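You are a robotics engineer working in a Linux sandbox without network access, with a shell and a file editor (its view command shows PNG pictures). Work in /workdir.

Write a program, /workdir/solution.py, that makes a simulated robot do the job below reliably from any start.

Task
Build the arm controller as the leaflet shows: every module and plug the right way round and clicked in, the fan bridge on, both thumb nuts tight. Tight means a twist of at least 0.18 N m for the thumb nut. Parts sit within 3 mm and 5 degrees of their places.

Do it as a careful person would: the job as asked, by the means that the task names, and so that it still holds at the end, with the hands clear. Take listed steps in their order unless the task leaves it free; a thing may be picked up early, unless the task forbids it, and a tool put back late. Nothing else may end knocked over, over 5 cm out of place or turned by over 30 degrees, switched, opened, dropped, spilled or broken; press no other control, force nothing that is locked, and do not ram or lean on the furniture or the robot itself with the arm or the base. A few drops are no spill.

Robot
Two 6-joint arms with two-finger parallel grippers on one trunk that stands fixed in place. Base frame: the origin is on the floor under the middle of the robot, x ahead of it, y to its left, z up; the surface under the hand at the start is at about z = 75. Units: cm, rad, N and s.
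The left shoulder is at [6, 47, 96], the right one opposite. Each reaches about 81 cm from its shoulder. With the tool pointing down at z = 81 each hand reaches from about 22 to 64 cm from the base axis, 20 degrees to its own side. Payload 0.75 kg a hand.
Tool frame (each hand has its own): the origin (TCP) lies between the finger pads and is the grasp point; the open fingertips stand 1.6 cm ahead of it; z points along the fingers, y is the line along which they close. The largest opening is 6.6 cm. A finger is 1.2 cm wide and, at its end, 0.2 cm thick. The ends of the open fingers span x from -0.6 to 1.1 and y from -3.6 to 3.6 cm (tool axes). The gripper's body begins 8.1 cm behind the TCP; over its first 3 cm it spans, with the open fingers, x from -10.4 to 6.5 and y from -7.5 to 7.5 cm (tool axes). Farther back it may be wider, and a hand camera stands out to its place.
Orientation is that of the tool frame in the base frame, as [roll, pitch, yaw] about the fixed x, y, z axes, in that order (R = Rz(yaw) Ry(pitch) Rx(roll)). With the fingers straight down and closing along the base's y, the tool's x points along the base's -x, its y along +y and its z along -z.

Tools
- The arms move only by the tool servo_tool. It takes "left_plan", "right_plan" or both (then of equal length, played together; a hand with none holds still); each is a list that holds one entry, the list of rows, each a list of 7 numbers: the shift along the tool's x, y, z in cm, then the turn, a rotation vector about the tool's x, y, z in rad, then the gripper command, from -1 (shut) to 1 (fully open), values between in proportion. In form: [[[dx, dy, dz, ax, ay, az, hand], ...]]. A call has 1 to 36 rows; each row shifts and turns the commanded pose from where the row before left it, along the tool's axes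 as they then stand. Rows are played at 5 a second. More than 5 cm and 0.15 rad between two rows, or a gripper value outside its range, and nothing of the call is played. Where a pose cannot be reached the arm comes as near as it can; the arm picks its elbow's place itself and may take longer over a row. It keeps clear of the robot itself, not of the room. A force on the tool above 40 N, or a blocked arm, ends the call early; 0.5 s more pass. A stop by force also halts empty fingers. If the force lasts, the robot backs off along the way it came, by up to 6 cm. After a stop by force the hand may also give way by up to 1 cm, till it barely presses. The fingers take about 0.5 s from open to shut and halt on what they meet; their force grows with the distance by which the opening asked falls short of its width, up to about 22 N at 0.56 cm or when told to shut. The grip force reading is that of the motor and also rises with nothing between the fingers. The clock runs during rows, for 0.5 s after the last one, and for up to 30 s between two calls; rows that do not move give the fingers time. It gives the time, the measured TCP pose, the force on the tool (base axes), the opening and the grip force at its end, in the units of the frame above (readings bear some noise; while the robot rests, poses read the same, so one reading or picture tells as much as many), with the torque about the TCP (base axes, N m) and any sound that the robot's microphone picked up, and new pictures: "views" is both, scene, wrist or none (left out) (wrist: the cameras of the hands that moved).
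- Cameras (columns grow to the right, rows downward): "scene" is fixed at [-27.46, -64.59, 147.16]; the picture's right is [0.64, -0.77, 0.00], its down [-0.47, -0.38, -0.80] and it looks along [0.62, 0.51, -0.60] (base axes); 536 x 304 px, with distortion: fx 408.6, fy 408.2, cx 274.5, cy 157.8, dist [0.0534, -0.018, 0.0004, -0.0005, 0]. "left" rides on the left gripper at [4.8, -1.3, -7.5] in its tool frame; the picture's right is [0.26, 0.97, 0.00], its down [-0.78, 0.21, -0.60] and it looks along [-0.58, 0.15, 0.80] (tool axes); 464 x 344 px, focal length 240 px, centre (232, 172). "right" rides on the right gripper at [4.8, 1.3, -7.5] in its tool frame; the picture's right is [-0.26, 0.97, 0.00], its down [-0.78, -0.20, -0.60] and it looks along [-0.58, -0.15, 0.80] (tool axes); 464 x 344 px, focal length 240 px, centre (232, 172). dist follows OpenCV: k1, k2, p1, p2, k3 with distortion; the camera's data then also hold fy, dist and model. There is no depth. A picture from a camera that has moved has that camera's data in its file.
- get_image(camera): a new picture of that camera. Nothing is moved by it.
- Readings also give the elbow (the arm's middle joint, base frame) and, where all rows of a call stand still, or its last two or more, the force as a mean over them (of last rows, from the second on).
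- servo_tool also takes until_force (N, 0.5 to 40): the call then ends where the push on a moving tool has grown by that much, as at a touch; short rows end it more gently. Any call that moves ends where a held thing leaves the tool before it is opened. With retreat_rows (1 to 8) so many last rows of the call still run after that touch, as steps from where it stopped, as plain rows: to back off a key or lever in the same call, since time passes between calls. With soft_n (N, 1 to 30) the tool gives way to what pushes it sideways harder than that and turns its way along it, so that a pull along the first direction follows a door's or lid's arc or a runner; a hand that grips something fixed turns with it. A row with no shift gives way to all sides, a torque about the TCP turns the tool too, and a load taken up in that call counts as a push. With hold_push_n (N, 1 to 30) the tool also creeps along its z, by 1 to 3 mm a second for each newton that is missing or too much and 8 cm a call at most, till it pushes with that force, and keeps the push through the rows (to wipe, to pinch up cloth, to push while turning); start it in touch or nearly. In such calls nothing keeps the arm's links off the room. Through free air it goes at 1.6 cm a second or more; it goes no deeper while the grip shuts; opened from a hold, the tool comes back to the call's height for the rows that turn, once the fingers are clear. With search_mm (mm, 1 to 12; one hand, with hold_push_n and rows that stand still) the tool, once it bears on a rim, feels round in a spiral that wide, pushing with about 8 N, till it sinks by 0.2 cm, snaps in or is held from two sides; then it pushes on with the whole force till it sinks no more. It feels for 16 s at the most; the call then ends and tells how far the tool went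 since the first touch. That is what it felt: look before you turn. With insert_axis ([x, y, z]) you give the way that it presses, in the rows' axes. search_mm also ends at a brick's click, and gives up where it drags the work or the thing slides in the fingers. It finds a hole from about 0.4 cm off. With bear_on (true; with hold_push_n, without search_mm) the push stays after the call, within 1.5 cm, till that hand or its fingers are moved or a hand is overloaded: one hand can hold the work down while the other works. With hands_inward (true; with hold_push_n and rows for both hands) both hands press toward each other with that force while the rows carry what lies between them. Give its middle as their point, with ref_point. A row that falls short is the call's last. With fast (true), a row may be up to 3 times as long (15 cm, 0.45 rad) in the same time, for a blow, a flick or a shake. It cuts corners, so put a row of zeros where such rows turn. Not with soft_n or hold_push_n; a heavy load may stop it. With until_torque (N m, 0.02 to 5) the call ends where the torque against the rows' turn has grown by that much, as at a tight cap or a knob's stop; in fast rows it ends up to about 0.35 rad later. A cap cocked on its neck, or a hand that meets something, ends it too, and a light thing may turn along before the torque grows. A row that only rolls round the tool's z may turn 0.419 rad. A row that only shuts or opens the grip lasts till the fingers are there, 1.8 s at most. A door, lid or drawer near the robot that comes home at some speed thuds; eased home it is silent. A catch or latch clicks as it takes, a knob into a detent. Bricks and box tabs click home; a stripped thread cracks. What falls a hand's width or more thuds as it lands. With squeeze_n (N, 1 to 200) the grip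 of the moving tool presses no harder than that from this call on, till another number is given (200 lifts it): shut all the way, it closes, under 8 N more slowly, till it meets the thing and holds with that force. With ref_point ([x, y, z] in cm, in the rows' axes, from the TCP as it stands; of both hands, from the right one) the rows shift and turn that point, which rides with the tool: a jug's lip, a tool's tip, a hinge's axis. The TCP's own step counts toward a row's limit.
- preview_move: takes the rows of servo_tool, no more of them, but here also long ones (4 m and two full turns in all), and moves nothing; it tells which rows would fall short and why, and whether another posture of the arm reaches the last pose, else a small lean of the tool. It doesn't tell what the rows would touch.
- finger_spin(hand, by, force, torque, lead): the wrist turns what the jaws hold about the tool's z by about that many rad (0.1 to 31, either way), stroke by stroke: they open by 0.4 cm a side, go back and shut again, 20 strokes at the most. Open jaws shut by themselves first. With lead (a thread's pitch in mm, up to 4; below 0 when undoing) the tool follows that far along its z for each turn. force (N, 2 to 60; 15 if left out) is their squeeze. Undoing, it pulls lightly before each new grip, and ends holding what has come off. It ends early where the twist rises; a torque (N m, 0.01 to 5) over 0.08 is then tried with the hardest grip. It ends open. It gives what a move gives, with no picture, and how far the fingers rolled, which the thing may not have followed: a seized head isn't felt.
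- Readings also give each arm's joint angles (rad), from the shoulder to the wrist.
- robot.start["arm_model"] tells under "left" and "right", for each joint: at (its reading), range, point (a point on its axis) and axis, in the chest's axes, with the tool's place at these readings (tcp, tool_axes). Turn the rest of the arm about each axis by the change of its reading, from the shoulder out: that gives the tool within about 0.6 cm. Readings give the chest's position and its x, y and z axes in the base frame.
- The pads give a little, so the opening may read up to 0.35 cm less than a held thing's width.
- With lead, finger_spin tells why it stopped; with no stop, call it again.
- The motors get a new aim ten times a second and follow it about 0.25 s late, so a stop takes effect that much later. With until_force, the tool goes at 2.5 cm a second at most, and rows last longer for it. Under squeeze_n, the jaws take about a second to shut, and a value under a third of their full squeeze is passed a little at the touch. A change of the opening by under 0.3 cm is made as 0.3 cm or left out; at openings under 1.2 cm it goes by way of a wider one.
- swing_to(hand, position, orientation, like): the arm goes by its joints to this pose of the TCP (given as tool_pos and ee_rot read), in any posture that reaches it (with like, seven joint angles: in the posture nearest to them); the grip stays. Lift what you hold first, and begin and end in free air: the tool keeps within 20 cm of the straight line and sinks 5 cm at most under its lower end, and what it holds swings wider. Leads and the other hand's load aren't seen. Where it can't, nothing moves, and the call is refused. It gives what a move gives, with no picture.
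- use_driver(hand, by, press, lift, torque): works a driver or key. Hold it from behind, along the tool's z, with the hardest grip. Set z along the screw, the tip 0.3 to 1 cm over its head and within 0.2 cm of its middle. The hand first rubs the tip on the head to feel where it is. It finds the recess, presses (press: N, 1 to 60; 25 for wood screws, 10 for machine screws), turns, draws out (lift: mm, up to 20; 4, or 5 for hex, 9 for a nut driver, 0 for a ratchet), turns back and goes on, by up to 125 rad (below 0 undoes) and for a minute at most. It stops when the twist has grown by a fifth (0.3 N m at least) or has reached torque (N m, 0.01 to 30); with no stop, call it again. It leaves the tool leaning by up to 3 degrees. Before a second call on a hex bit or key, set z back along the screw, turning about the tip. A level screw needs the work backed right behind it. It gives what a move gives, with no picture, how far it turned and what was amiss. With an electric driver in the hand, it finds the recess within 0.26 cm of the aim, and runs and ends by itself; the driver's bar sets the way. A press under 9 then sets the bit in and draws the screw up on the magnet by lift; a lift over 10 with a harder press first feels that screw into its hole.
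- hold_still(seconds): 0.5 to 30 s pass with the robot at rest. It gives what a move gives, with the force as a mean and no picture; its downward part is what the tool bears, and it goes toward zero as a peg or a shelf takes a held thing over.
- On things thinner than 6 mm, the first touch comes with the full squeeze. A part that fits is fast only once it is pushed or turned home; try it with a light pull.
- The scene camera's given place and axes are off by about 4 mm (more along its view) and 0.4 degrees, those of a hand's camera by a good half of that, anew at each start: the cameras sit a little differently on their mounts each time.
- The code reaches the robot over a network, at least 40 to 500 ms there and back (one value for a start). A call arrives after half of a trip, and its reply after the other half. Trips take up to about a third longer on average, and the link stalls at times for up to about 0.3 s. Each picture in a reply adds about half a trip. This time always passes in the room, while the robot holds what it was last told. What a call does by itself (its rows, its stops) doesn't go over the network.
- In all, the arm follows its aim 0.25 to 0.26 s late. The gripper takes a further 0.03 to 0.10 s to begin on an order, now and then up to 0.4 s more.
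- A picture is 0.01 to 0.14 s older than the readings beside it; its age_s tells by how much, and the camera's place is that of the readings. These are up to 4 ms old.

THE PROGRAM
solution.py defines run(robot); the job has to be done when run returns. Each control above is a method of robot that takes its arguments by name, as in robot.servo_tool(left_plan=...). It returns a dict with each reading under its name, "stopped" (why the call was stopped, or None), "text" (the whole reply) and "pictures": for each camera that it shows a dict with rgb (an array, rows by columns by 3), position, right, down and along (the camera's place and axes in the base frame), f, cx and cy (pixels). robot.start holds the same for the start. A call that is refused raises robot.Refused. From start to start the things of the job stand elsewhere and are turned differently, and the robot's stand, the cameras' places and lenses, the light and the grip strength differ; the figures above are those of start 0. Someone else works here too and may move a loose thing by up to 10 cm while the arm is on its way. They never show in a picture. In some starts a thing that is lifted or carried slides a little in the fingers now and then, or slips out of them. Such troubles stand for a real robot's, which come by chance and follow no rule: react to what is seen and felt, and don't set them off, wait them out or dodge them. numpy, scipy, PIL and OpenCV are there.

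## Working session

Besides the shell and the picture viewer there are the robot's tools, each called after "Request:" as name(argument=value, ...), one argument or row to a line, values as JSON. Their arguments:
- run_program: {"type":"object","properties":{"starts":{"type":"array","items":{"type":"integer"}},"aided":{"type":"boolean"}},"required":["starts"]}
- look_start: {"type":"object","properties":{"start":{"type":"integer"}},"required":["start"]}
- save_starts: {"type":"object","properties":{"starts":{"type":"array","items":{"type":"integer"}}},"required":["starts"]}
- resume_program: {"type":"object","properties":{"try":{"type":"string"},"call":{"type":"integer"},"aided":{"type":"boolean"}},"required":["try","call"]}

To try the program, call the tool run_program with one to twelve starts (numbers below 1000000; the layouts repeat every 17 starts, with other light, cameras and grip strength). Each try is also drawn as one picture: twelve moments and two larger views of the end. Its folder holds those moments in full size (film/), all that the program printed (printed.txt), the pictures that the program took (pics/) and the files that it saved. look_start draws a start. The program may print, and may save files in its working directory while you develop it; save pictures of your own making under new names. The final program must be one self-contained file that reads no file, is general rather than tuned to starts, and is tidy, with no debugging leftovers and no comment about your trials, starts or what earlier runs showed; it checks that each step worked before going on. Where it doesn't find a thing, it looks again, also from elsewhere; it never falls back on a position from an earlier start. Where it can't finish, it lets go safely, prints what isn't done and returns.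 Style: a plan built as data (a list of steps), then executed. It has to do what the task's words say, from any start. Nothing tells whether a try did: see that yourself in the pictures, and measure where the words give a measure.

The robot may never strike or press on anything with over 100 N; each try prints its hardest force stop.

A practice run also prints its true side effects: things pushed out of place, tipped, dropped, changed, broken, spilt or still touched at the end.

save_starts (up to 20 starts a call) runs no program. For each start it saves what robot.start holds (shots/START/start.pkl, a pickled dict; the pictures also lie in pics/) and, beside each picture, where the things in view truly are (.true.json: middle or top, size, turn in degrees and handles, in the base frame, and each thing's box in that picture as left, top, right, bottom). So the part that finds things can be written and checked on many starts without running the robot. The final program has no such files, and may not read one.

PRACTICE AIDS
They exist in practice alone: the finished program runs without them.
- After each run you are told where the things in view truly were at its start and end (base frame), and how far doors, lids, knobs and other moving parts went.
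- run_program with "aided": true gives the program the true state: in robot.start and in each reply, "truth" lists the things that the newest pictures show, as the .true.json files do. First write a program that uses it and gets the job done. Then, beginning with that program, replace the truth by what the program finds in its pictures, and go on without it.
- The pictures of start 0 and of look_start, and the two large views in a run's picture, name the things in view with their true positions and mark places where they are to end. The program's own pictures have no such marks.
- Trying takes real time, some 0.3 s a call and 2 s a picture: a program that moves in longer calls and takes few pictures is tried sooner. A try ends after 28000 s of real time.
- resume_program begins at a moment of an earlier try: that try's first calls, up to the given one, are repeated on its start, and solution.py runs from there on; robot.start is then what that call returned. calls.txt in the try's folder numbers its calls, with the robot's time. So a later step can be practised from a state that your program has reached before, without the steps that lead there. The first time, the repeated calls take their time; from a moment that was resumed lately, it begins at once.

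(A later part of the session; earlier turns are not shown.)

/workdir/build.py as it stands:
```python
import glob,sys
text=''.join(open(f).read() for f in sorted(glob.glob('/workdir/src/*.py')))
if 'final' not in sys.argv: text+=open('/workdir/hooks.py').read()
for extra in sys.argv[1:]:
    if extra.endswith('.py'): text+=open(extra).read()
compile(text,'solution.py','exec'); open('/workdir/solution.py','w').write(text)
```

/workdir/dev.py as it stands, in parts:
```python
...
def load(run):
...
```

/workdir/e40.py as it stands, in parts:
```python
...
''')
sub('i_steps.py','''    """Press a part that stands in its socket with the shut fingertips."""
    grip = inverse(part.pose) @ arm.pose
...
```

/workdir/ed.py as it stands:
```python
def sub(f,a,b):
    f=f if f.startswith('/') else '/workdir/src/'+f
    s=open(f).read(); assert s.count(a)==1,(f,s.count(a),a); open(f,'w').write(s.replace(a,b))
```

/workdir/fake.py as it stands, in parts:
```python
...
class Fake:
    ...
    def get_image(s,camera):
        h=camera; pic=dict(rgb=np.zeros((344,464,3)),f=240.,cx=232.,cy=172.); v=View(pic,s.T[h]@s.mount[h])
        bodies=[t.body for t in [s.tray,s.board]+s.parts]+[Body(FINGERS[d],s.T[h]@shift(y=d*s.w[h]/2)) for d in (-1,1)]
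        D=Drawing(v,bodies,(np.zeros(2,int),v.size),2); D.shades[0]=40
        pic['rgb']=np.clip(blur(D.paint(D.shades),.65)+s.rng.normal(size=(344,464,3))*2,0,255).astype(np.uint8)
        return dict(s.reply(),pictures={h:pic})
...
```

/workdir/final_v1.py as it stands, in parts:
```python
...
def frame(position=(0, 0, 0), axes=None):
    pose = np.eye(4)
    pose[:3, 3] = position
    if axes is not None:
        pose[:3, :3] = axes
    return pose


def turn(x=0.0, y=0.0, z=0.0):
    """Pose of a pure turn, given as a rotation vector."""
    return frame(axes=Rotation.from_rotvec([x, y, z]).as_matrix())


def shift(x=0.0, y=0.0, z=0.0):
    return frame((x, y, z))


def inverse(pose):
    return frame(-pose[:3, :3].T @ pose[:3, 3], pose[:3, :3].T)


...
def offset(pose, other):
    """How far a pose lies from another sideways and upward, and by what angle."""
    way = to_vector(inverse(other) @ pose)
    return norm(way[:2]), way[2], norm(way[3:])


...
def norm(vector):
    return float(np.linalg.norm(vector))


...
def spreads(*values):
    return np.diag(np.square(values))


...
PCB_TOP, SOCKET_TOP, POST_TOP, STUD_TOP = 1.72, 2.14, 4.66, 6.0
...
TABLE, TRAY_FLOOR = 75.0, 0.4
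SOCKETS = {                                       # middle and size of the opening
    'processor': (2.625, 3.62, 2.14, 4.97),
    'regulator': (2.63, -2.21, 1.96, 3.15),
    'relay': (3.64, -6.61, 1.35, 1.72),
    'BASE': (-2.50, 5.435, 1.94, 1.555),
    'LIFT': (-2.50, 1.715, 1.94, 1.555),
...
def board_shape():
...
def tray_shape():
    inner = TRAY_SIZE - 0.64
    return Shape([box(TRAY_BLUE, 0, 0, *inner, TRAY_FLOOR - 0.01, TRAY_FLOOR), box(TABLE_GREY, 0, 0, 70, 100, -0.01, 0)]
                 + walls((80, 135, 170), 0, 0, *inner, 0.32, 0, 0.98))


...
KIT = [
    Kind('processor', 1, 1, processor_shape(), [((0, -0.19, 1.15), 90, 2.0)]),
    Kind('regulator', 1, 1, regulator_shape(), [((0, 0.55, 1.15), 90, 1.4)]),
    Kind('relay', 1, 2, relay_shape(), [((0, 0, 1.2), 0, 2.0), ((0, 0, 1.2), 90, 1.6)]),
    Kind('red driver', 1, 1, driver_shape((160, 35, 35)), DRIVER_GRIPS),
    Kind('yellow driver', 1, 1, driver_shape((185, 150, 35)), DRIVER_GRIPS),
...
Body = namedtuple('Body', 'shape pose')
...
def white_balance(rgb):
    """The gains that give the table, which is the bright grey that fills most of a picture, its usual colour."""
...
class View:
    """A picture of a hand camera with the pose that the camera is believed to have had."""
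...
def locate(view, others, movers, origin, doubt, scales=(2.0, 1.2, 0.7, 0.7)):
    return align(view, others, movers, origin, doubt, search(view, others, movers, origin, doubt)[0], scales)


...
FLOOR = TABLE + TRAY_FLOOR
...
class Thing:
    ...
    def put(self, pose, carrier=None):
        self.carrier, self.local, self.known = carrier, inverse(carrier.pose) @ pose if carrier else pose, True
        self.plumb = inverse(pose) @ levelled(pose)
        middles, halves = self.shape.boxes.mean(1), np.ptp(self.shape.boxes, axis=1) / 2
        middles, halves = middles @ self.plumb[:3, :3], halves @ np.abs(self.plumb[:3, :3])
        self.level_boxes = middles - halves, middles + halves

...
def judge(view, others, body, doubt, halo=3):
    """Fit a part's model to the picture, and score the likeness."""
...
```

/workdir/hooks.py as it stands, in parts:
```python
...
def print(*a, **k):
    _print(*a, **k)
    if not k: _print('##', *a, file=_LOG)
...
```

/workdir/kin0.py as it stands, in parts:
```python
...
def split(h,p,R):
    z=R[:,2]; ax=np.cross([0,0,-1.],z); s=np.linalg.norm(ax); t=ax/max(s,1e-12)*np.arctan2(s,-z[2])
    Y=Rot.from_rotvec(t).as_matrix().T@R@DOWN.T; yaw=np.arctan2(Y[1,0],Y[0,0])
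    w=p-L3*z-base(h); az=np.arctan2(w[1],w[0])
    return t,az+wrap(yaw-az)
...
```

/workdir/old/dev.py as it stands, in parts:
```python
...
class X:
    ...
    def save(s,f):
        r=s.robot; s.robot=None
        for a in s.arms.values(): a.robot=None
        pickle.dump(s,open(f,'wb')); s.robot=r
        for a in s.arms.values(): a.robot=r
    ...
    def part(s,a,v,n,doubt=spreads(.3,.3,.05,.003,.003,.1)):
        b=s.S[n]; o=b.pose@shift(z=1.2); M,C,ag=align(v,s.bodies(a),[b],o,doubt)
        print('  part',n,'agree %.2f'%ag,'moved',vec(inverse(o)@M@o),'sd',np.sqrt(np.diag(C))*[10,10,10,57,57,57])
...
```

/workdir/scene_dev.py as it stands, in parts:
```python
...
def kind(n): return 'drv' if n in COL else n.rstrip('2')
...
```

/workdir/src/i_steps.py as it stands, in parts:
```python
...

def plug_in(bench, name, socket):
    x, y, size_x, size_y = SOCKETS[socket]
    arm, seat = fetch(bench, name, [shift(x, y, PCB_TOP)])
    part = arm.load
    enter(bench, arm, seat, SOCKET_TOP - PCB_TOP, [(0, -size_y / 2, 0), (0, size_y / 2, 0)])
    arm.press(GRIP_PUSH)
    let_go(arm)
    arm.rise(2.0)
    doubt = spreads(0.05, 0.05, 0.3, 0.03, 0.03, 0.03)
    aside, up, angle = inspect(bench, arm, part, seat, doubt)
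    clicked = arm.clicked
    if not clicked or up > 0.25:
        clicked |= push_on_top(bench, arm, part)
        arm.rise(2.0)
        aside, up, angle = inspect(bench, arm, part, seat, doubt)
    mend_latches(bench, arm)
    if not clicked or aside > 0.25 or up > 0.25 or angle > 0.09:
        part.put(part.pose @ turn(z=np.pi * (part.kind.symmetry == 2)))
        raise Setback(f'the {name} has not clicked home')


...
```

View /workdir/runs/043_start399/film.png

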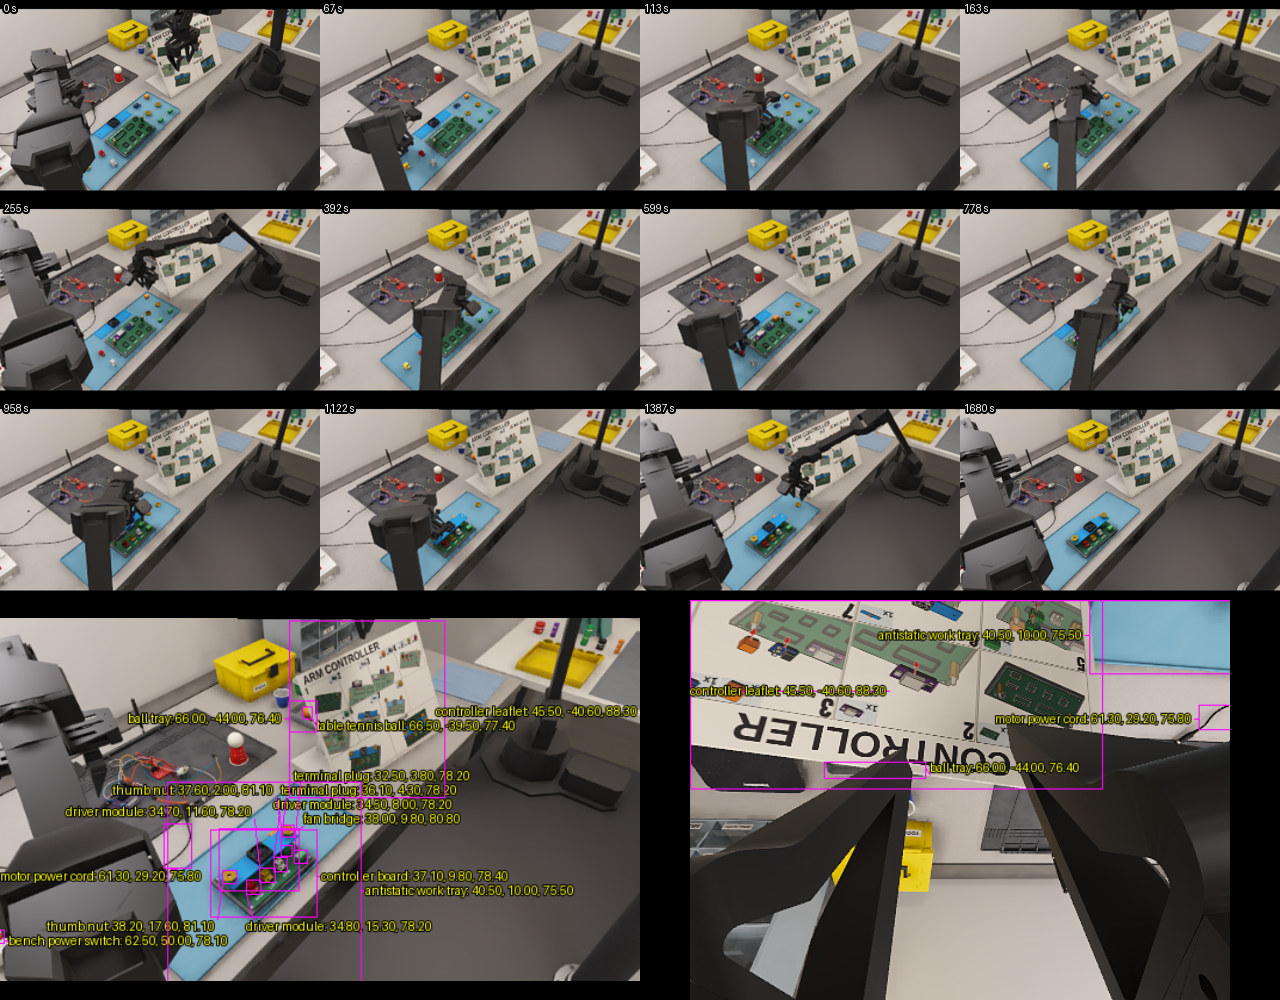

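```bash
cd /workdir && python3 - <<'E'
from PIL import Image, ImageDraw
import json,numpy as np
ns=[273,276,300,302,330,335,358,362,367,391,393,405,410,434,438,466]
W=Image.new('RGB',(4*348,4*258))
for i,n in enumerate(ns):
    im=Image.open(f'runs/043_start399/pics/{n}_left.png').convert('RGB').resize((348,258)); ImageDraw.Draw(im).text((4,4),str(n),fill=(255,255,0))
    W.paste(im,(348*(i%4),258*(i//4)))
    j=json.load(open(f'runs/043_start399/pics/{n}_left.json')); print(n,j['position'],'right',np.round(j['right'],2),'along',np.round(j['along'],2))
W.save('v/a.png')
E
grep -n "get_image" runs/043_start399/calls.txt | sed -n 20,46p | tr '\n' ';'
```

```text
273 [39.87, -0.54, 89.86] right [ 0.24 -0.97  0.05] along [-0.5  -0.16 -0.85]
276 [39.81, -0.73, 87.79] right [ 0.23 -0.97  0.06] along [-0.49 -0.17 -0.85]
300 [44.66, 4.62, 90.06] right [ 0.24 -0.97  0.06] along [-0.48 -0.17 -0.86]
302 [44.76, 4.66, 88.96] right [ 0.24 -0.97  0.06] along [-0.49 -0.18 -0.85]
330 [44.81, 4.6, 91.44] right [ 0.24 -0.97  0.02] along [-0.51 -0.15 -0.84]
335 [45.91, 4.61, 90.72] right [ 0.24 -0.97  0.04] along [-0.59 -0.18 -0.79]
358 [46.03, 4.39, 92.16] right [ 0.23 -0.97  0.02] along [-0.59 -0.16 -0.79]
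362 [45.85, 4.76, 91.89] right [ 0.24 -0.97  0.05] along [-0.58 -0.19 -0.79]
367 [45.89, 4.86, 88.92] right [ 0.24 -0.97  0.04] along [-0.59 -0.18 -0.79]
391 [37.08, 2.18, 89.64] right [-0.24  0.97 -0.03] along [ 0.57  0.12 -0.81]
393 [36.83, 2.39, 88.73] right [-0.24  0.97 -0.03] along [ 0.56  0.12 -0.82]
405 [36.61, 2.34, 89.72] right [-0.23  0.97 -0.03] along [ 0.58  0.11 -0.81]
410 [36.48, 2.43, 88.65] right [-0.22  0.97 -0.03] along [ 0.57  0.11 -0.82]
434 [36.63, 2.29, 91.62] right [-0.22  0.98  0.01] along [ 0.55  0.13 -0.83]
438 [36.65, 2.41, 91.1] right [-0.22  0.98 -0.04] along [ 0.57  0.1  -0.82]
466 [35.72, 7.51, 90.39] right [-0.22  0.98 -0.04] along [ 0.57  0.09 -0.82]
137:137 192.2 s get_image;165:165 225.3 s get_image;171:171 241.1 s get_image;173:173 244.6 s get_image;175:175 249.7 s get_image;180:180 259.0 s get_image;183:183 262.1 s get_image;199:199 281.3 s get_image;238:238 334.5 s get_image;241:241 338.0 s get_image;264:264 364.7 s get_image;266:266 366.7 s get_image;292:292 398.4 s get_image;297:297 403.9 s get_image;319:319 430.5 s get_image;323:323 435.1 s get_image;327:327 439.8 s get_image;350:350 469.7 s get_image;352:352 471.6 s get_image;364:364 484.0 s get_image;368:368 488.0 s get_image;391:391 515.6 s get_image;395:395 519.8 s get_image;422:422 552.6 s get_image;448:448 585.5 s get_image;450:450 587.9 s get_image;469:469 610.1 s get_image;
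```

View /workdir/v/a.png

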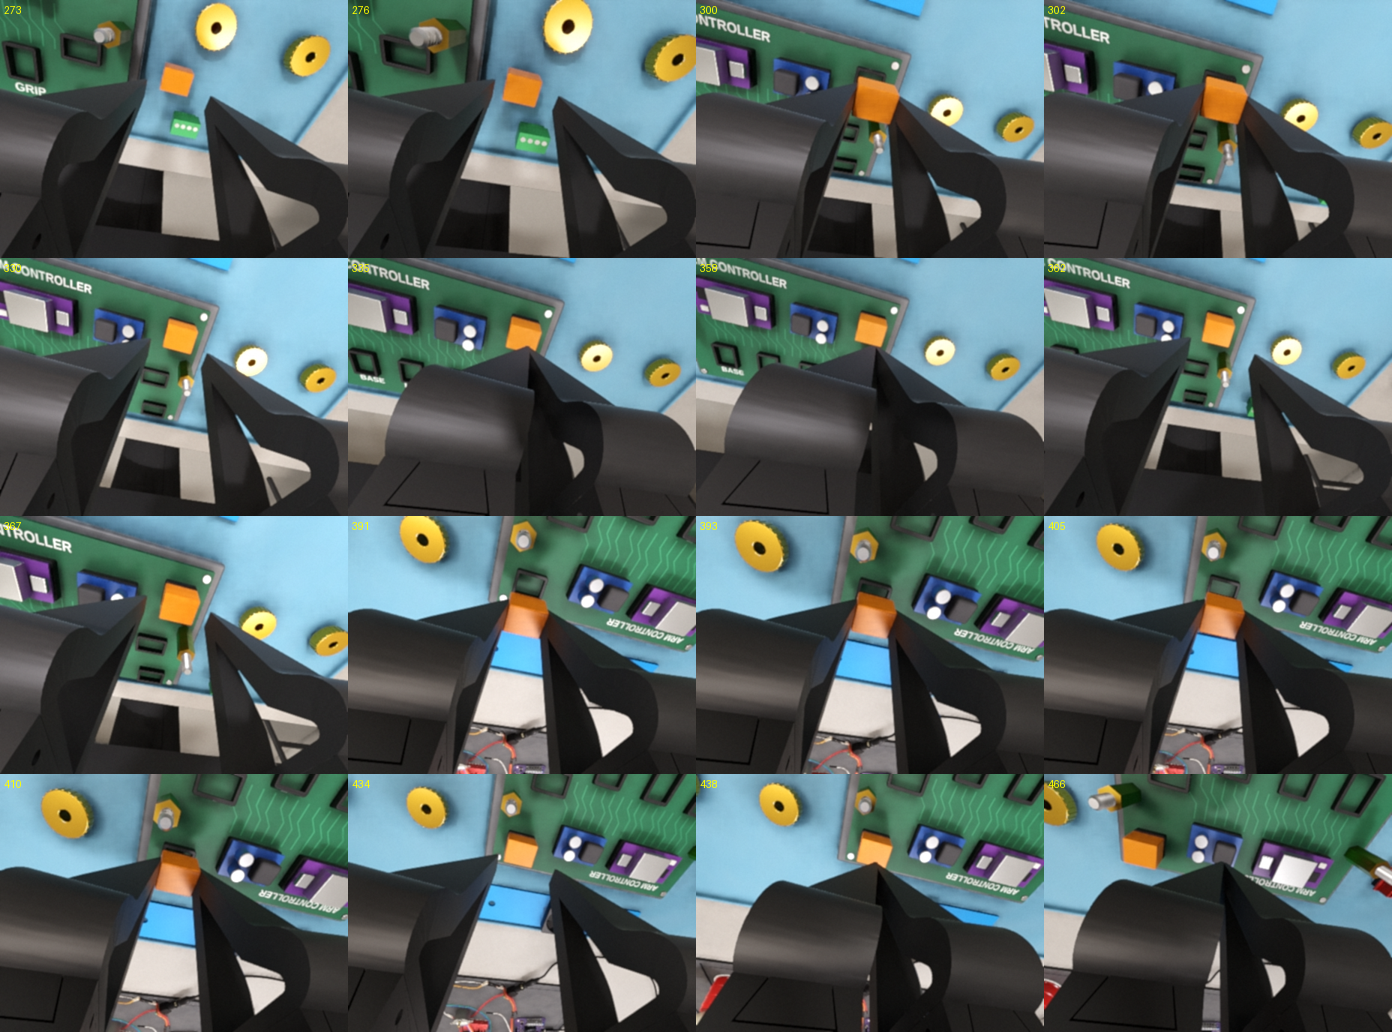

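```bash
cd /workdir && cat > solution.py <<'E'
def run(robot):
    robot.get_image(camera='left')
E
echo ok
```

```text
ok
```

Request:
resume_program(
  try="043_start399",
  call=323,
)

```text
start 399: the program ran to its end; ended at 435 s after 1 calls; force stops 1, the hardest at 41 N; side effects: none; picture: runs/044_start399/film.png
truly, at the start (base frame, cm): fan bridge middle [48.2, 10.0, 76.2], turned -90.0 degrees; processor module middle [46.5, 28.0, 76.3], turned -90.0 degrees; regulator module middle [47.5, -4.0, 76.4], turned -90.0 degrees; relay middle [47.5, -11.0, 76.6], turned -90.0 degrees; driver module middle [40.0, 23.5, 76.5], turned -90.0 degrees; driver module middle [40.0, 30.5, 76.5], turned -90.0 degrees; driver module middle [33.5, 23.5, 76.5], turned -90.0 degrees; terminal plug middle [33.0, -3.5, 76.5], turned -90.0 degrees; terminal plug middle [33.0, -10.5, 76.5], turned -90.0 degrees; thumb nut middle [40.2, -3.5, 76.1], turned -90.0 degrees; thumb nut middle [40.2, -10.5, 76.1], turned -90.0 degrees; motor power cord middle [61.3, 29.2, 75.8]; controller board middle [37.7, 10.0, 78.4], turned -90.0 degrees; antistatic work tray middle [40.5, 10.0, 75.5], turned -90.0 degrees; bench power switch middle [62.5, 50.0, 78.1], turned to 10.0 degrees (shut -10.0, open 10.0); barrel power plug middle [62.0, 9.7, 76.1], turned -124.0 degrees
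truly, at the end (base frame, cm): fan bridge middle [48.2, 10.0, 76.2], turned -90.0 degrees; processor module middle [40.3, 13.6, 78.1], turned -90.0 degrees; regulator module middle [40.3, 7.8, 78.1], turned -91.0 degrees; relay middle [41.3, 3.4, 78.3], turned -90.0 degrees; driver module middle [40.0, 30.5, 76.5], turned -90.0 degrees; terminal plug middle [33.0, -3.5, 76.5], turned -90.0 degrees; terminal plug middle [33.0, -10.5, 76.5], turned -90.0 degrees; thumb nut middle [40.2, -3.5, 76.1], turned -90.0 degrees; thumb nut middle [40.2, -10.5, 76.1], turned -90.0 degrees; controller board middle [37.7, 10.0, 78.4], turned -90.0 degrees; antistatic work tray middle [40.5, 10.0, 75.5], turned -90.0 degrees; barrel power plug middle [62.0, 9.7, 76.1], turned -124.0 degrees; taped wire joint middle [64.1, 4.6, 75.5], turned -104.0 degrees; barrel power jack middle [64.6, 7.9, 76.0], turned -124.0 degrees; controller leaflet middle [45.5, -40.6, 88.3], turned -97.0 degrees; red spare wire middle [68.0, 8.4, 75.9]
truly, parts that move: bench power switch turns from -10 (shut) to 10 (open) degrees: 10 at the start, 10 to 10 on the way, 10 at the end
```

Request:
resume_program(
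  try="043_start399",
  call=422,
)

```text
start 399: the program ran to its end; ended at 553 s after 1 calls; force stops 1, the hardest at 41 N; side effects: none; picture: runs/045_start399/film.png
truly, at the start (base frame, cm): fan bridge middle [48.2, 10.0, 76.2], turned -90.0 degrees; processor module middle [46.5, 28.0, 76.3], turned -90.0 degrees; regulator module middle [47.5, -4.0, 76.4], turned -90.0 degrees; relay middle [47.5, -11.0, 76.6], turned -90.0 degrees; driver module middle [40.0, 23.5, 76.5], turned -90.0 degrees; driver module middle [40.0, 30.5, 76.5], turned -90.0 degrees; driver module middle [33.5, 23.5, 76.5], turned -90.0 degrees; terminal plug middle [33.0, -3.5, 76.5], turned -90.0 degrees; terminal plug middle [33.0, -10.5, 76.5], turned -90.0 degrees; thumb nut middle [40.2, -3.5, 76.1], turned -90.0 degrees; thumb nut middle [40.2, -10.5, 76.1], turned -90.0 degrees; motor power cord middle [61.3, 29.2, 75.8]; controller board middle [37.7, 10.0, 78.4], turned -90.0 degrees; antistatic work tray middle [40.5, 10.0, 75.5], turned -90.0 degrees; bench power switch middle [62.5, 50.0, 78.1], turned to 10.0 degrees (shut -10.0, open 10.0); barrel power plug middle [62.0, 9.7, 76.1], turned -124.0 degrees
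truly, at the end (base frame, cm): fan bridge middle [48.2, 10.0, 76.2], turned -90.0 degrees; processor module middle [40.2, 13.7, 78.1], turned -91.0 degrees; regulator module middle [40.1, 7.9, 78.1], turned -92.0 degrees; relay middle [41.0, 3.5, 78.3], turned 88.0 degrees; driver module middle [40.0, 23.5, 76.5], turned -90.0 degrees; driver module middle [40.0, 30.5, 76.5], turned -90.0 degrees; driver module middle [33.5, 23.5, 76.5], turned -90.0 degrees; terminal plug middle [33.0, -3.5, 76.5], turned -90.0 degrees; terminal plug middle [33.0, -10.5, 76.5], turned -90.0 degrees; thumb nut middle [40.2, -3.5, 76.1], turned -90.0 degrees; thumb nut middle [40.2, -10.5, 76.1], turned -90.0 degrees; controller board middle [37.5, 10.1, 78.4], turned -91.0 degrees; antistatic work tray middle [40.5, 10.0, 75.5], turned -90.0 degrees; barrel power plug middle [62.0, 9.7, 76.1], turned -124.0 degrees; barrel power jack middle [64.6, 7.9, 76.0], turned -124.0 degrees; taped wire joint middle [64.1, 4.6, 75.5], turned -104.0 degrees
truly, parts that move: bench power switch turns from -10 (shut) to 10 (open) degrees: 10 at the start, 10 to 10 on the way, 10 at the end
```

```bash
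cd /workdir && cp final_v1.py solution.py && md5sum solution.py
```

```text
95218a285e15cf3bdb5cd2e8b3430598  solution.py
```

```bash
cd /workdir && export OMP_NUM_THREADS=1 && cat dev.py | head -40; grep -n "class View" -A22 src/d_vision.py; grep -n "def offset" -A6 src/a_geom.py; cat runs/043_start399/pics/330_left.json; echo; grep -h "inspect relay" runs/03[2-9]*/log.txt runs/04*/log.txt | cut -c1-110 | awk '{$1=$1};1' | head -80
```

```text
from lib import *
import pickle,time,copy
def overlay(v,bodies,window=None,z=2,gamma=0.7):
    if window is None: window=(np.array([0,0]),v.size)
    im=cv2.resize((255*(v.crop(window)/255.)**gamma).astype(np.uint8),None,fx=z,fy=z,interpolation=cv2.INTER_CUBIC)
    w=View.__new__(View); w.__dict__.update(v.__dict__); w.focal=v.focal*z; w.centre=(v.centre+.5)*z-.5
    D=Drawing(w,bodies,(window[0]*z,window[1]*z),1); L=np.where(D.near>0,D.label,-1)
    e=np.zeros(L.shape,bool); e[1:]|=L[1:]!=L[:-1]; e[:,1:]|=L[:,1:]!=L[:,:-1]
    im[e]=(im[e]*0.45+np.array([255,0,255])*0.55).astype(np.uint8)
    return im
def vec(T): v=to_vector(T); return np.r_[v[:3]*10,np.degrees(v[3:])]
def load(run):
    out=[]
    import glob
    files=[f for f in sorted(glob.glob(f'/workdir/runs/{run}/pics/*.png'),key=lambda f:int(f.split('/')[-1].split('_')[0])) if '/000_' not in f]
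    for d,f in zip(pickle.load(open(f'/workdir/runs/{run}/log.pkl','rb')),files):
        if 'rgb' not in d: d['rgb']=cv2.imread(f)[...,::-1]
        v=View(dict(rgb=d['rgb'],f=d['f'],cx=d['c'][0]+.5,cy=d['c'][1]+.5),d['pose']); v.d=d; out.append(v)
    return out
44:class View:
45-    """A picture of a hand camera with the pose that the camera is believed to have had."""
46-
47-    def __init__(self, picture, pose, gains=1.0):
48-        self.image = picture['rgb'].astype(np.float32) * gains
49-        self.focal, self.centre = picture['f'], np.array([picture['cx'], picture['cy']]) - 0.5
50-        self.size = np.array(self.image.shape[1::-1])
51-        self.pose, self.contrast = pose, contrast(self.image)
52-
53-    def project(self, points):
54-        local = apply(inverse(self.pose), points)
55-        return self.focal * local[..., :2] / np.maximum(local[..., 2:], 0.5) + self.centre
56-
57-    def flow(self, origin, motion, points):
58-        """How the pixels of points, given in the axes of origin, change with the six parts of a motion there."""
59-        here, *near = (self.project(apply(origin @ from_vector(motion + step), points)) for step in 1e-4 * np.eye(7, 6, -1))
60-        return (np.stack(near, -1) - here[..., None]) * 1e4
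61-
62-    def rays(self, pixels):
63-        flat = (np.asarray(pixels, float) - self.centre) / self.focal
64-        return np.concatenate([flat, np.ones_like(flat[..., :1])], -1) @ self.pose[:3, :3].T
65-
66-    def on_plane(self, pixels, height):
61:def offset(pose, other):
62-    """How far a pose lies from another sideways and upward, and by what angle."""
63-    way = to_vector(inverse(other) @ pose)
64-    return norm(way[:2]), way[2], norm(way[3:])
65-
66-
67-def levelled(pose):
{"position": [44.81, 4.6, 91.44], "right": [0.2409, -0.9703, 0.0224], "down": [-0.8228, -0.1919, 0.5351], "along": [-0.5148, -0.1473, -0.8445], "f": 239.7, "cx": 232.0, "cy": 172.0, "age_s": 0.101}
inspect relay 0.94 0.98 [-0.2 0. 0. -0.1 0.3 -0.3]
inspect relay 0.99 1.00 [-0.4 -0.1 0.4 0.2 0. -0.1]
inspect relay 0.99 1.00 [ 0. 0.1 1.9 -0.3 -0.2 -0.1]
inspect relay 0.98 0.99 [-0.4 0.1 0.7 -0.1 0. -0.8]
inspect relay 0.99 1.00 [-0.1 -0. 1.9 -0. -1. -1. ]
inspect relay 0.96 1.00 [ 0.1 0.2 2.4 -0.5 0. 0.1]
inspect relay 0.92 0.99 [-0.3 0. -0. 0.1 -0.1 -0.8]
inspect relay 0.99 1.00 [-0.4 -0.1 0.9 0.5 0.3 -0.2]
inspect relay 0.96 1.00 [-0. -0.1 2. 0.1 -0.7 -0.7]
inspect relay 1.00 1.00 [ 0.1 0.3 2.5 -1.1 -0.3 0.1]
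inspect relay 0.92 0.99 [-0.2 0. 0.5 -0.2 0.3 0.2]
inspect relay 0.97 1.00 [ 0.2 0.2 2.5 -0.6 0. 0.2]
inspect relay 1.00 0.99 [-0.4 -0.1 0.2 -0. 0. 0.1]
inspect relay 1.00 1.00 [-0.3 -0. 1.3 -0.2 -0.3 -0.1]
inspect relay 0.99 1.00 [-0.1 -0. 2.2 0. -0.4 -1.4]
inspect relay 0.89 1.00 [-0.3 -0.2 0.6 0.2 -0.2 -0.2]
inspect relay 0.98 1.00 [-0.1 -0. 1.8 0.3 -0.6 -0.3]
inspect relay 0.97 0.98 [-0.2 -0.1 0.3 0.3 0.2 -0.6]
inspect relay 0.99 0.98 [-0.3 -0. 0.1 0.2 -0. -0.6]
inspect relay 0.98 1.00 [-0.1 -0. 2. -0.1 -0.5 -0.7]
inspect relay 0.99 1.00 [-0.2 0.1 1.8 -0.7 -0.4 0.1]
inspect relay 1.01 1.00 [-0.4 -0.1 1.2 -0. -0.4 0.5]
inspect relay 0.93 1.00 [-0. -0.1 2. 0.4 0. -0.9]
inspect relay 0.98 1.00 [-0.4 -0. 1. -0.1 -0.1 0. ]
inspect relay 0.97 1.00 [ 0.1 0.1 2. -0.2 -0.1 0.1]
inspect relay 0.95 1.00 [-0. -0.1 1.6 0.3 -0.6 -0.8]
inspect relay 0.97 1.00 [-0.1 -0. 0.7 -0.1 -0.7 -0.8]
inspect relay 1.00 1.00 [-0.1 -0. 0.9 0. -0.6 -1.4]
inspect relay 0.97 1.00 [ 0.1 0. 2. -0.1 0. -0.1]
inspect relay 0.98 0.99 [-0.3 -0.1 0.9 0.1 0. -0.3]
inspect relay 0.96 0.99 [-0.3 0.1 0.9 0.1 0.2 -0.2]
inspect relay 1.02 0.98 [-0.3 -0.1 0.2 0.3 -0.1 -0.5]
inspect relay 0.99 0.97 [-0.3 -0.1 -0.1 0.2 -0. -0.5]
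inspect relay 1.00 1.00 [-0.4 -0. 0.8 -0.2 0.2 0.1]
inspect relay 0.88 0.97 [-0.1 -0. -0.2 0.1 0.1 0.1]
inspect relay 1.01 1.00 [-0.4 -0.1 0.3 -0. 0.1 0.2]
inspect relay 0.99 1.00 [-0.5 -0. 1.7 -0.3 -0.3 0.2]
inspect relay 0.99 1.00 [ 0. 0.2 1.9 -0.5 -0.3 0.1]
inspect relay 0.98 1.00 [-0. -0. 1.6 0. -0.5 -1.2]
inspect relay 0.98 1.00 [-0.1 0. 1.6 -0.3 -0.7 -1.1]
inspect relay 0.93 1.00 [-0. -0. 2.4 -0.2 -0.3 -0.6]
inspect relay 0.98 1.00 [ 0. 0.1 2. -0.5 0.2 -0.1]
inspect relay 0.95 1.00 [-0. 0.1 1.8 -0.1 -0.1 0.2]
inspect relay 0.95 0.97 [-0.2 -0. -0. 0.6 -0.1 -0.8]
inspect relay 0.98 0.98 [-0.3 -0. 0.3 0.4 0. -1.2]
inspect relay 0.96 1.00 [-0.4 -0.1 1.2 -0.1 -0.5 0.3]
inspect relay 0.94 0.98 [-0.2 0. 0.3 -0.2 0.3 0.1]
inspect relay 1.00 0.99 [-0.4 -0.1 1. 0.4 -0.1 0.1]
inspect relay 1.01 1.00 [-0.4 -0.1 1.2 -0.1 -0.3 0.1]
inspect relay 0.98 1.00 [-0.4 0. 1.6 -0. -0.4 -0.3]
inspect relay 0.99 1.00 [-0.1 0.2 1.4 -0.6 -0.3 0. ]
inspect relay 0.99 1.00 [-0.1 0. 2.2 -0.1 -0.7 -0.7]
inspect relay 0.99 1.00 [-0. 0. 3.1 -0.4 -0.1 -0.1]
inspect relay 0.99 1.00 [-0.2 0.1 2. -0.3 0. 0.3]
inspect relay 0.95 1.00 [-0.1 -0.1 1.5 0.5 -0.6 -0.2]
inspect relay 0.98 0.96 [-0.1 -0.2 1.3 0.3 -0.4 0.1]
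inspect relay 0.94 0.99 [-0.3 0. 0.1 0.1 0.2 -0.3]
inspect relay 1.02 0.98 [-0.3 -0. 0.1 0.2 -0.1 -0.4]
inspect relay 0.96 0.98 [-0.3 0. -0.3 0. 0.5 -0.2]
inspect relay 0.98 1.00 [-0.3 0.2 2.6 -0.8 0.1 0.2]
inspect relay 0.97 1.00 [-0.3 0.2 1.8 -0.7 0.1 -0. ]
inspect relay 0.93 0.99 [-0.3 0.1 0.5 0.1 0. -0.1]
inspect relay 0.89 1.00 [-0.4 0. 0.8 -0.4 -0.1 0.2]
inspect relay 1.00 1.00 [ 0.2 0.1 2.1 -0.5 -0. -0.1]
inspect relay 1.02 1.00 [-0.5 -0. 1.7 -0.1 -0.4 -0.1]
inspect relay 0.92 1.00 [-0.4 -0. 1.4 -0. -0.5 0.2]
inspect relay 0.99 1.00 [-0.2 -0.1 1.4 -0.3 -0.8 -1.1]
inspect relay 0.99 0.96 [-0.2 -0.1 -0.4 0.1 0.2 -0.4]
```

```bash
cd /workdir && export OMP_NUM_THREADS=1 && cp final_v1.py solution.py && cat > t35.py <<'E'
import glob,re,json,numpy as np,collections,cv2
np.set_printoptions(precision=2,suppress=True,linewidth=200)
D=collections.defaultdict(list)
for run in sorted(glob.glob('runs/03[2-9]*')+glob.glob('runs/04[01]*')):
    try: L=open(run+'/log.txt').read().split('\n')
    except OSError: continue
    click=None
    for l in L:
        l=l.strip()
        if l.startswith('press'): click='NO CLICK' not in l
        if l.startswith('inspect') and 'nut' not in l:
            name=re.match(r'inspect ([a-z ]+) -?\d',l).group(1); v=np.array(l.split('[')[1].strip(']').split(),float)
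            D[name,click if 'bridge' not in name else None].append((np.hypot(*v[:2]),v[2],np.linalg.norm(v[3:])))
for k in sorted(D,key=str):
    a=np.array(D[k]); print(k,len(a),'aside max %.1f'%a[:,0].max(),'up',np.percentile(a[:,1],[0,10,50,90,100]),'angle',np.percentile(a[:,2],[50,90,100]))
import importlib.util
sp=importlib.util.spec_from_file_location('s','final_v1.py'); m=importlib.util.module_from_spec(sp); sp.loader.exec_module(m)
globals().update({k:getattr(m,k) for k in dir(m) if not k.startswith('__')})
K={k.name:k for k in KIT}; P='runs/043_start399/pics/'
gains=white_balance(cv2.imread(P+'000_left.png')[...,::-1])
for n in (330,358,434):
    j=json.load(open(P+f'{n}_left.json')); j['rgb']=cv2.imread(P+f'{n}_left.png')[...,::-1]
    pose=frame(j['position'],Rotation.from_matrix(np.stack([j['right'],j['down'],j['along']],1)).as_matrix())
    v=View(j,pose,gains); B=shift(37.7,10,FLOOR); tray=Body(tray_shape(),shift(40.5,10,TABLE)); bs=board_shape()
    def built(B): return [Body(bs,B)]+[Body(K[k].shape,B@shift(*SOCKETS[k][:2],PCB_TOP)) for k in ('processor','regulator')]
    for sc in ((4,3,2,1.2,.7,.7),(2,1.2,.7,.7),(1.2,.7,.7)):
        f=locate(v,[tray],built(B),pose,spreads(.8,.8,.5,.04,.04,.04),sc); v.pose=inverse(f.motion)@v.pose; pose=v.pose
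    seat=B@shift(*SOCKETS['relay'][:2],PCB_TOP)
    s=judge(v,[tray]+built(B),Body(K['relay'].shape,seat),spreads(0.05,0.05,0.3,0.03,0.03,0.03))
    print(n,'board %.2f'%f.agreement,'relay %.2f'%s.score,np.array(offset(s.pose,seat)))
E
python3 t35.py
```

```text
('fan bridge', None) 56 aside max 1.1 up [-0.8  -0.35  0.1   0.5   0.7 ] angle [0.29 0.46 0.7 ]
('processor', None) 2 aside max 0.1 up [1.4  1.44 1.6  1.76 1.8 ] angle [0.26 0.3  0.32]
('processor', True) 64 aside max 0.4 up [-0.6  -0.2   0.2   0.47  1.  ] angle [0.37 0.71 1.45]
('red driver', False) 5 aside max 0.6 up [1.1  1.26 3.7  4.38 4.7 ] angle [0.9  1.21 1.33]
('red driver', True) 67 aside max 0.4 up [-0.1   0.3   0.6   0.84  1.6 ] angle [0.59 0.87 1.22]
('regulator', False) 8 aside max 0.4 up [0.3  0.51 1.45 2.13 2.2 ] angle [0.77 1.01 1.03]
('regulator', True) 70 aside max 0.6 up [0.   0.2  0.55 1.11 2.2 ] angle [0.92 1.47 1.94]
('relay', True) 68 aside max 0.5 up [-0.4   0.07  1.3   2.2   3.1 ] angle [0.54 1.18 1.52]
('terminal plug', False) 2 aside max 0.3 up [2.6  2.62 2.7  2.78 2.8 ] angle [1.12 1.51 1.6 ]
('terminal plug', True) 136 aside max 0.5 up [-0.3  0.6  1.2  1.9  2.5] angle [0.62 1.01 1.48]
('white driver', True) 64 aside max 0.5 up [-0.1   0.2   0.6   0.97  2.  ] angle [0.41 0.57 0.88]
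('yellow driver', False) 1 aside max 0.8 up [2. 2. 2. 2. 2.] angle [1.02 1.02 1.02]
('yellow driver', True) 67 aside max 0.3 up [-0.4   0.1   0.7   1.14  1.5 ] angle [0.37 0.63 0.88]
330 board 0.52 relay 0.96 [0.03 0.4  0.02]
358 board 0.66 relay 0.99 [0.02 0.21 0.01]
434 board 0.64 relay 0.97 [0.04 0.16 0.01]
```

```bash
cd /workdir && export OMP_NUM_THREADS=1 && python3 - <<'E'
from ed import sub
sub('i_steps.py',"    if not clicked or up > 0.25:\n","    if not clicked or up > 0.35:\n")
sub('i_steps.py',"""    if not clicked or aside > 0.25 or up > 0.25 or angle > 0.09:
        part.put(part.pose @ turn(z=np.pi * (part.kind.symmetry == 2)))
""","""    if not clicked or aside > 0.25 or up > 0.5 or angle > 0.09:
        part.put(part.pose)
""")
sub('i_steps.py',"""def plug_in(bench, name, socket):
""","""def plug_in(bench, name, socket):
    \"\"\"The click tells that a part is home; a picture tells that it sits square, but its height only roughly.\"\"\"
""")
E
python3 build.py final && diff final_v1.py solution.py; cp solution.py final_v2.py; python3 -c "
import importlib.util
sp=importlib.util.spec_from_file_location('s','/workdir/solution.py'); m=importlib.util.module_from_spec(sp); sp.loader.exec_module(m); print(len(m.PLAN),'steps')"; md5sum solution.py
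```

```text
1808a1809
>     """The click tells that a part is home; a picture tells that it sits square, but its height only roughly."""
1819c1820
<     if not clicked or up > 0.25:
---
>     if not clicked or up > 0.35:
1824,1825c1825,1826
<     if not clicked or aside > 0.25 or up > 0.25 or angle > 0.09:
<         part.put(part.pose @ turn(z=np.pi * (part.kind.symmetry == 2)))
---
>     if not clicked or aside > 0.25 or up > 0.5 or angle > 0.09:
>         part.put(part.pose)
12 steps
64d9d3a717efc3fa8b7a1158d31aace5  solution.py
```

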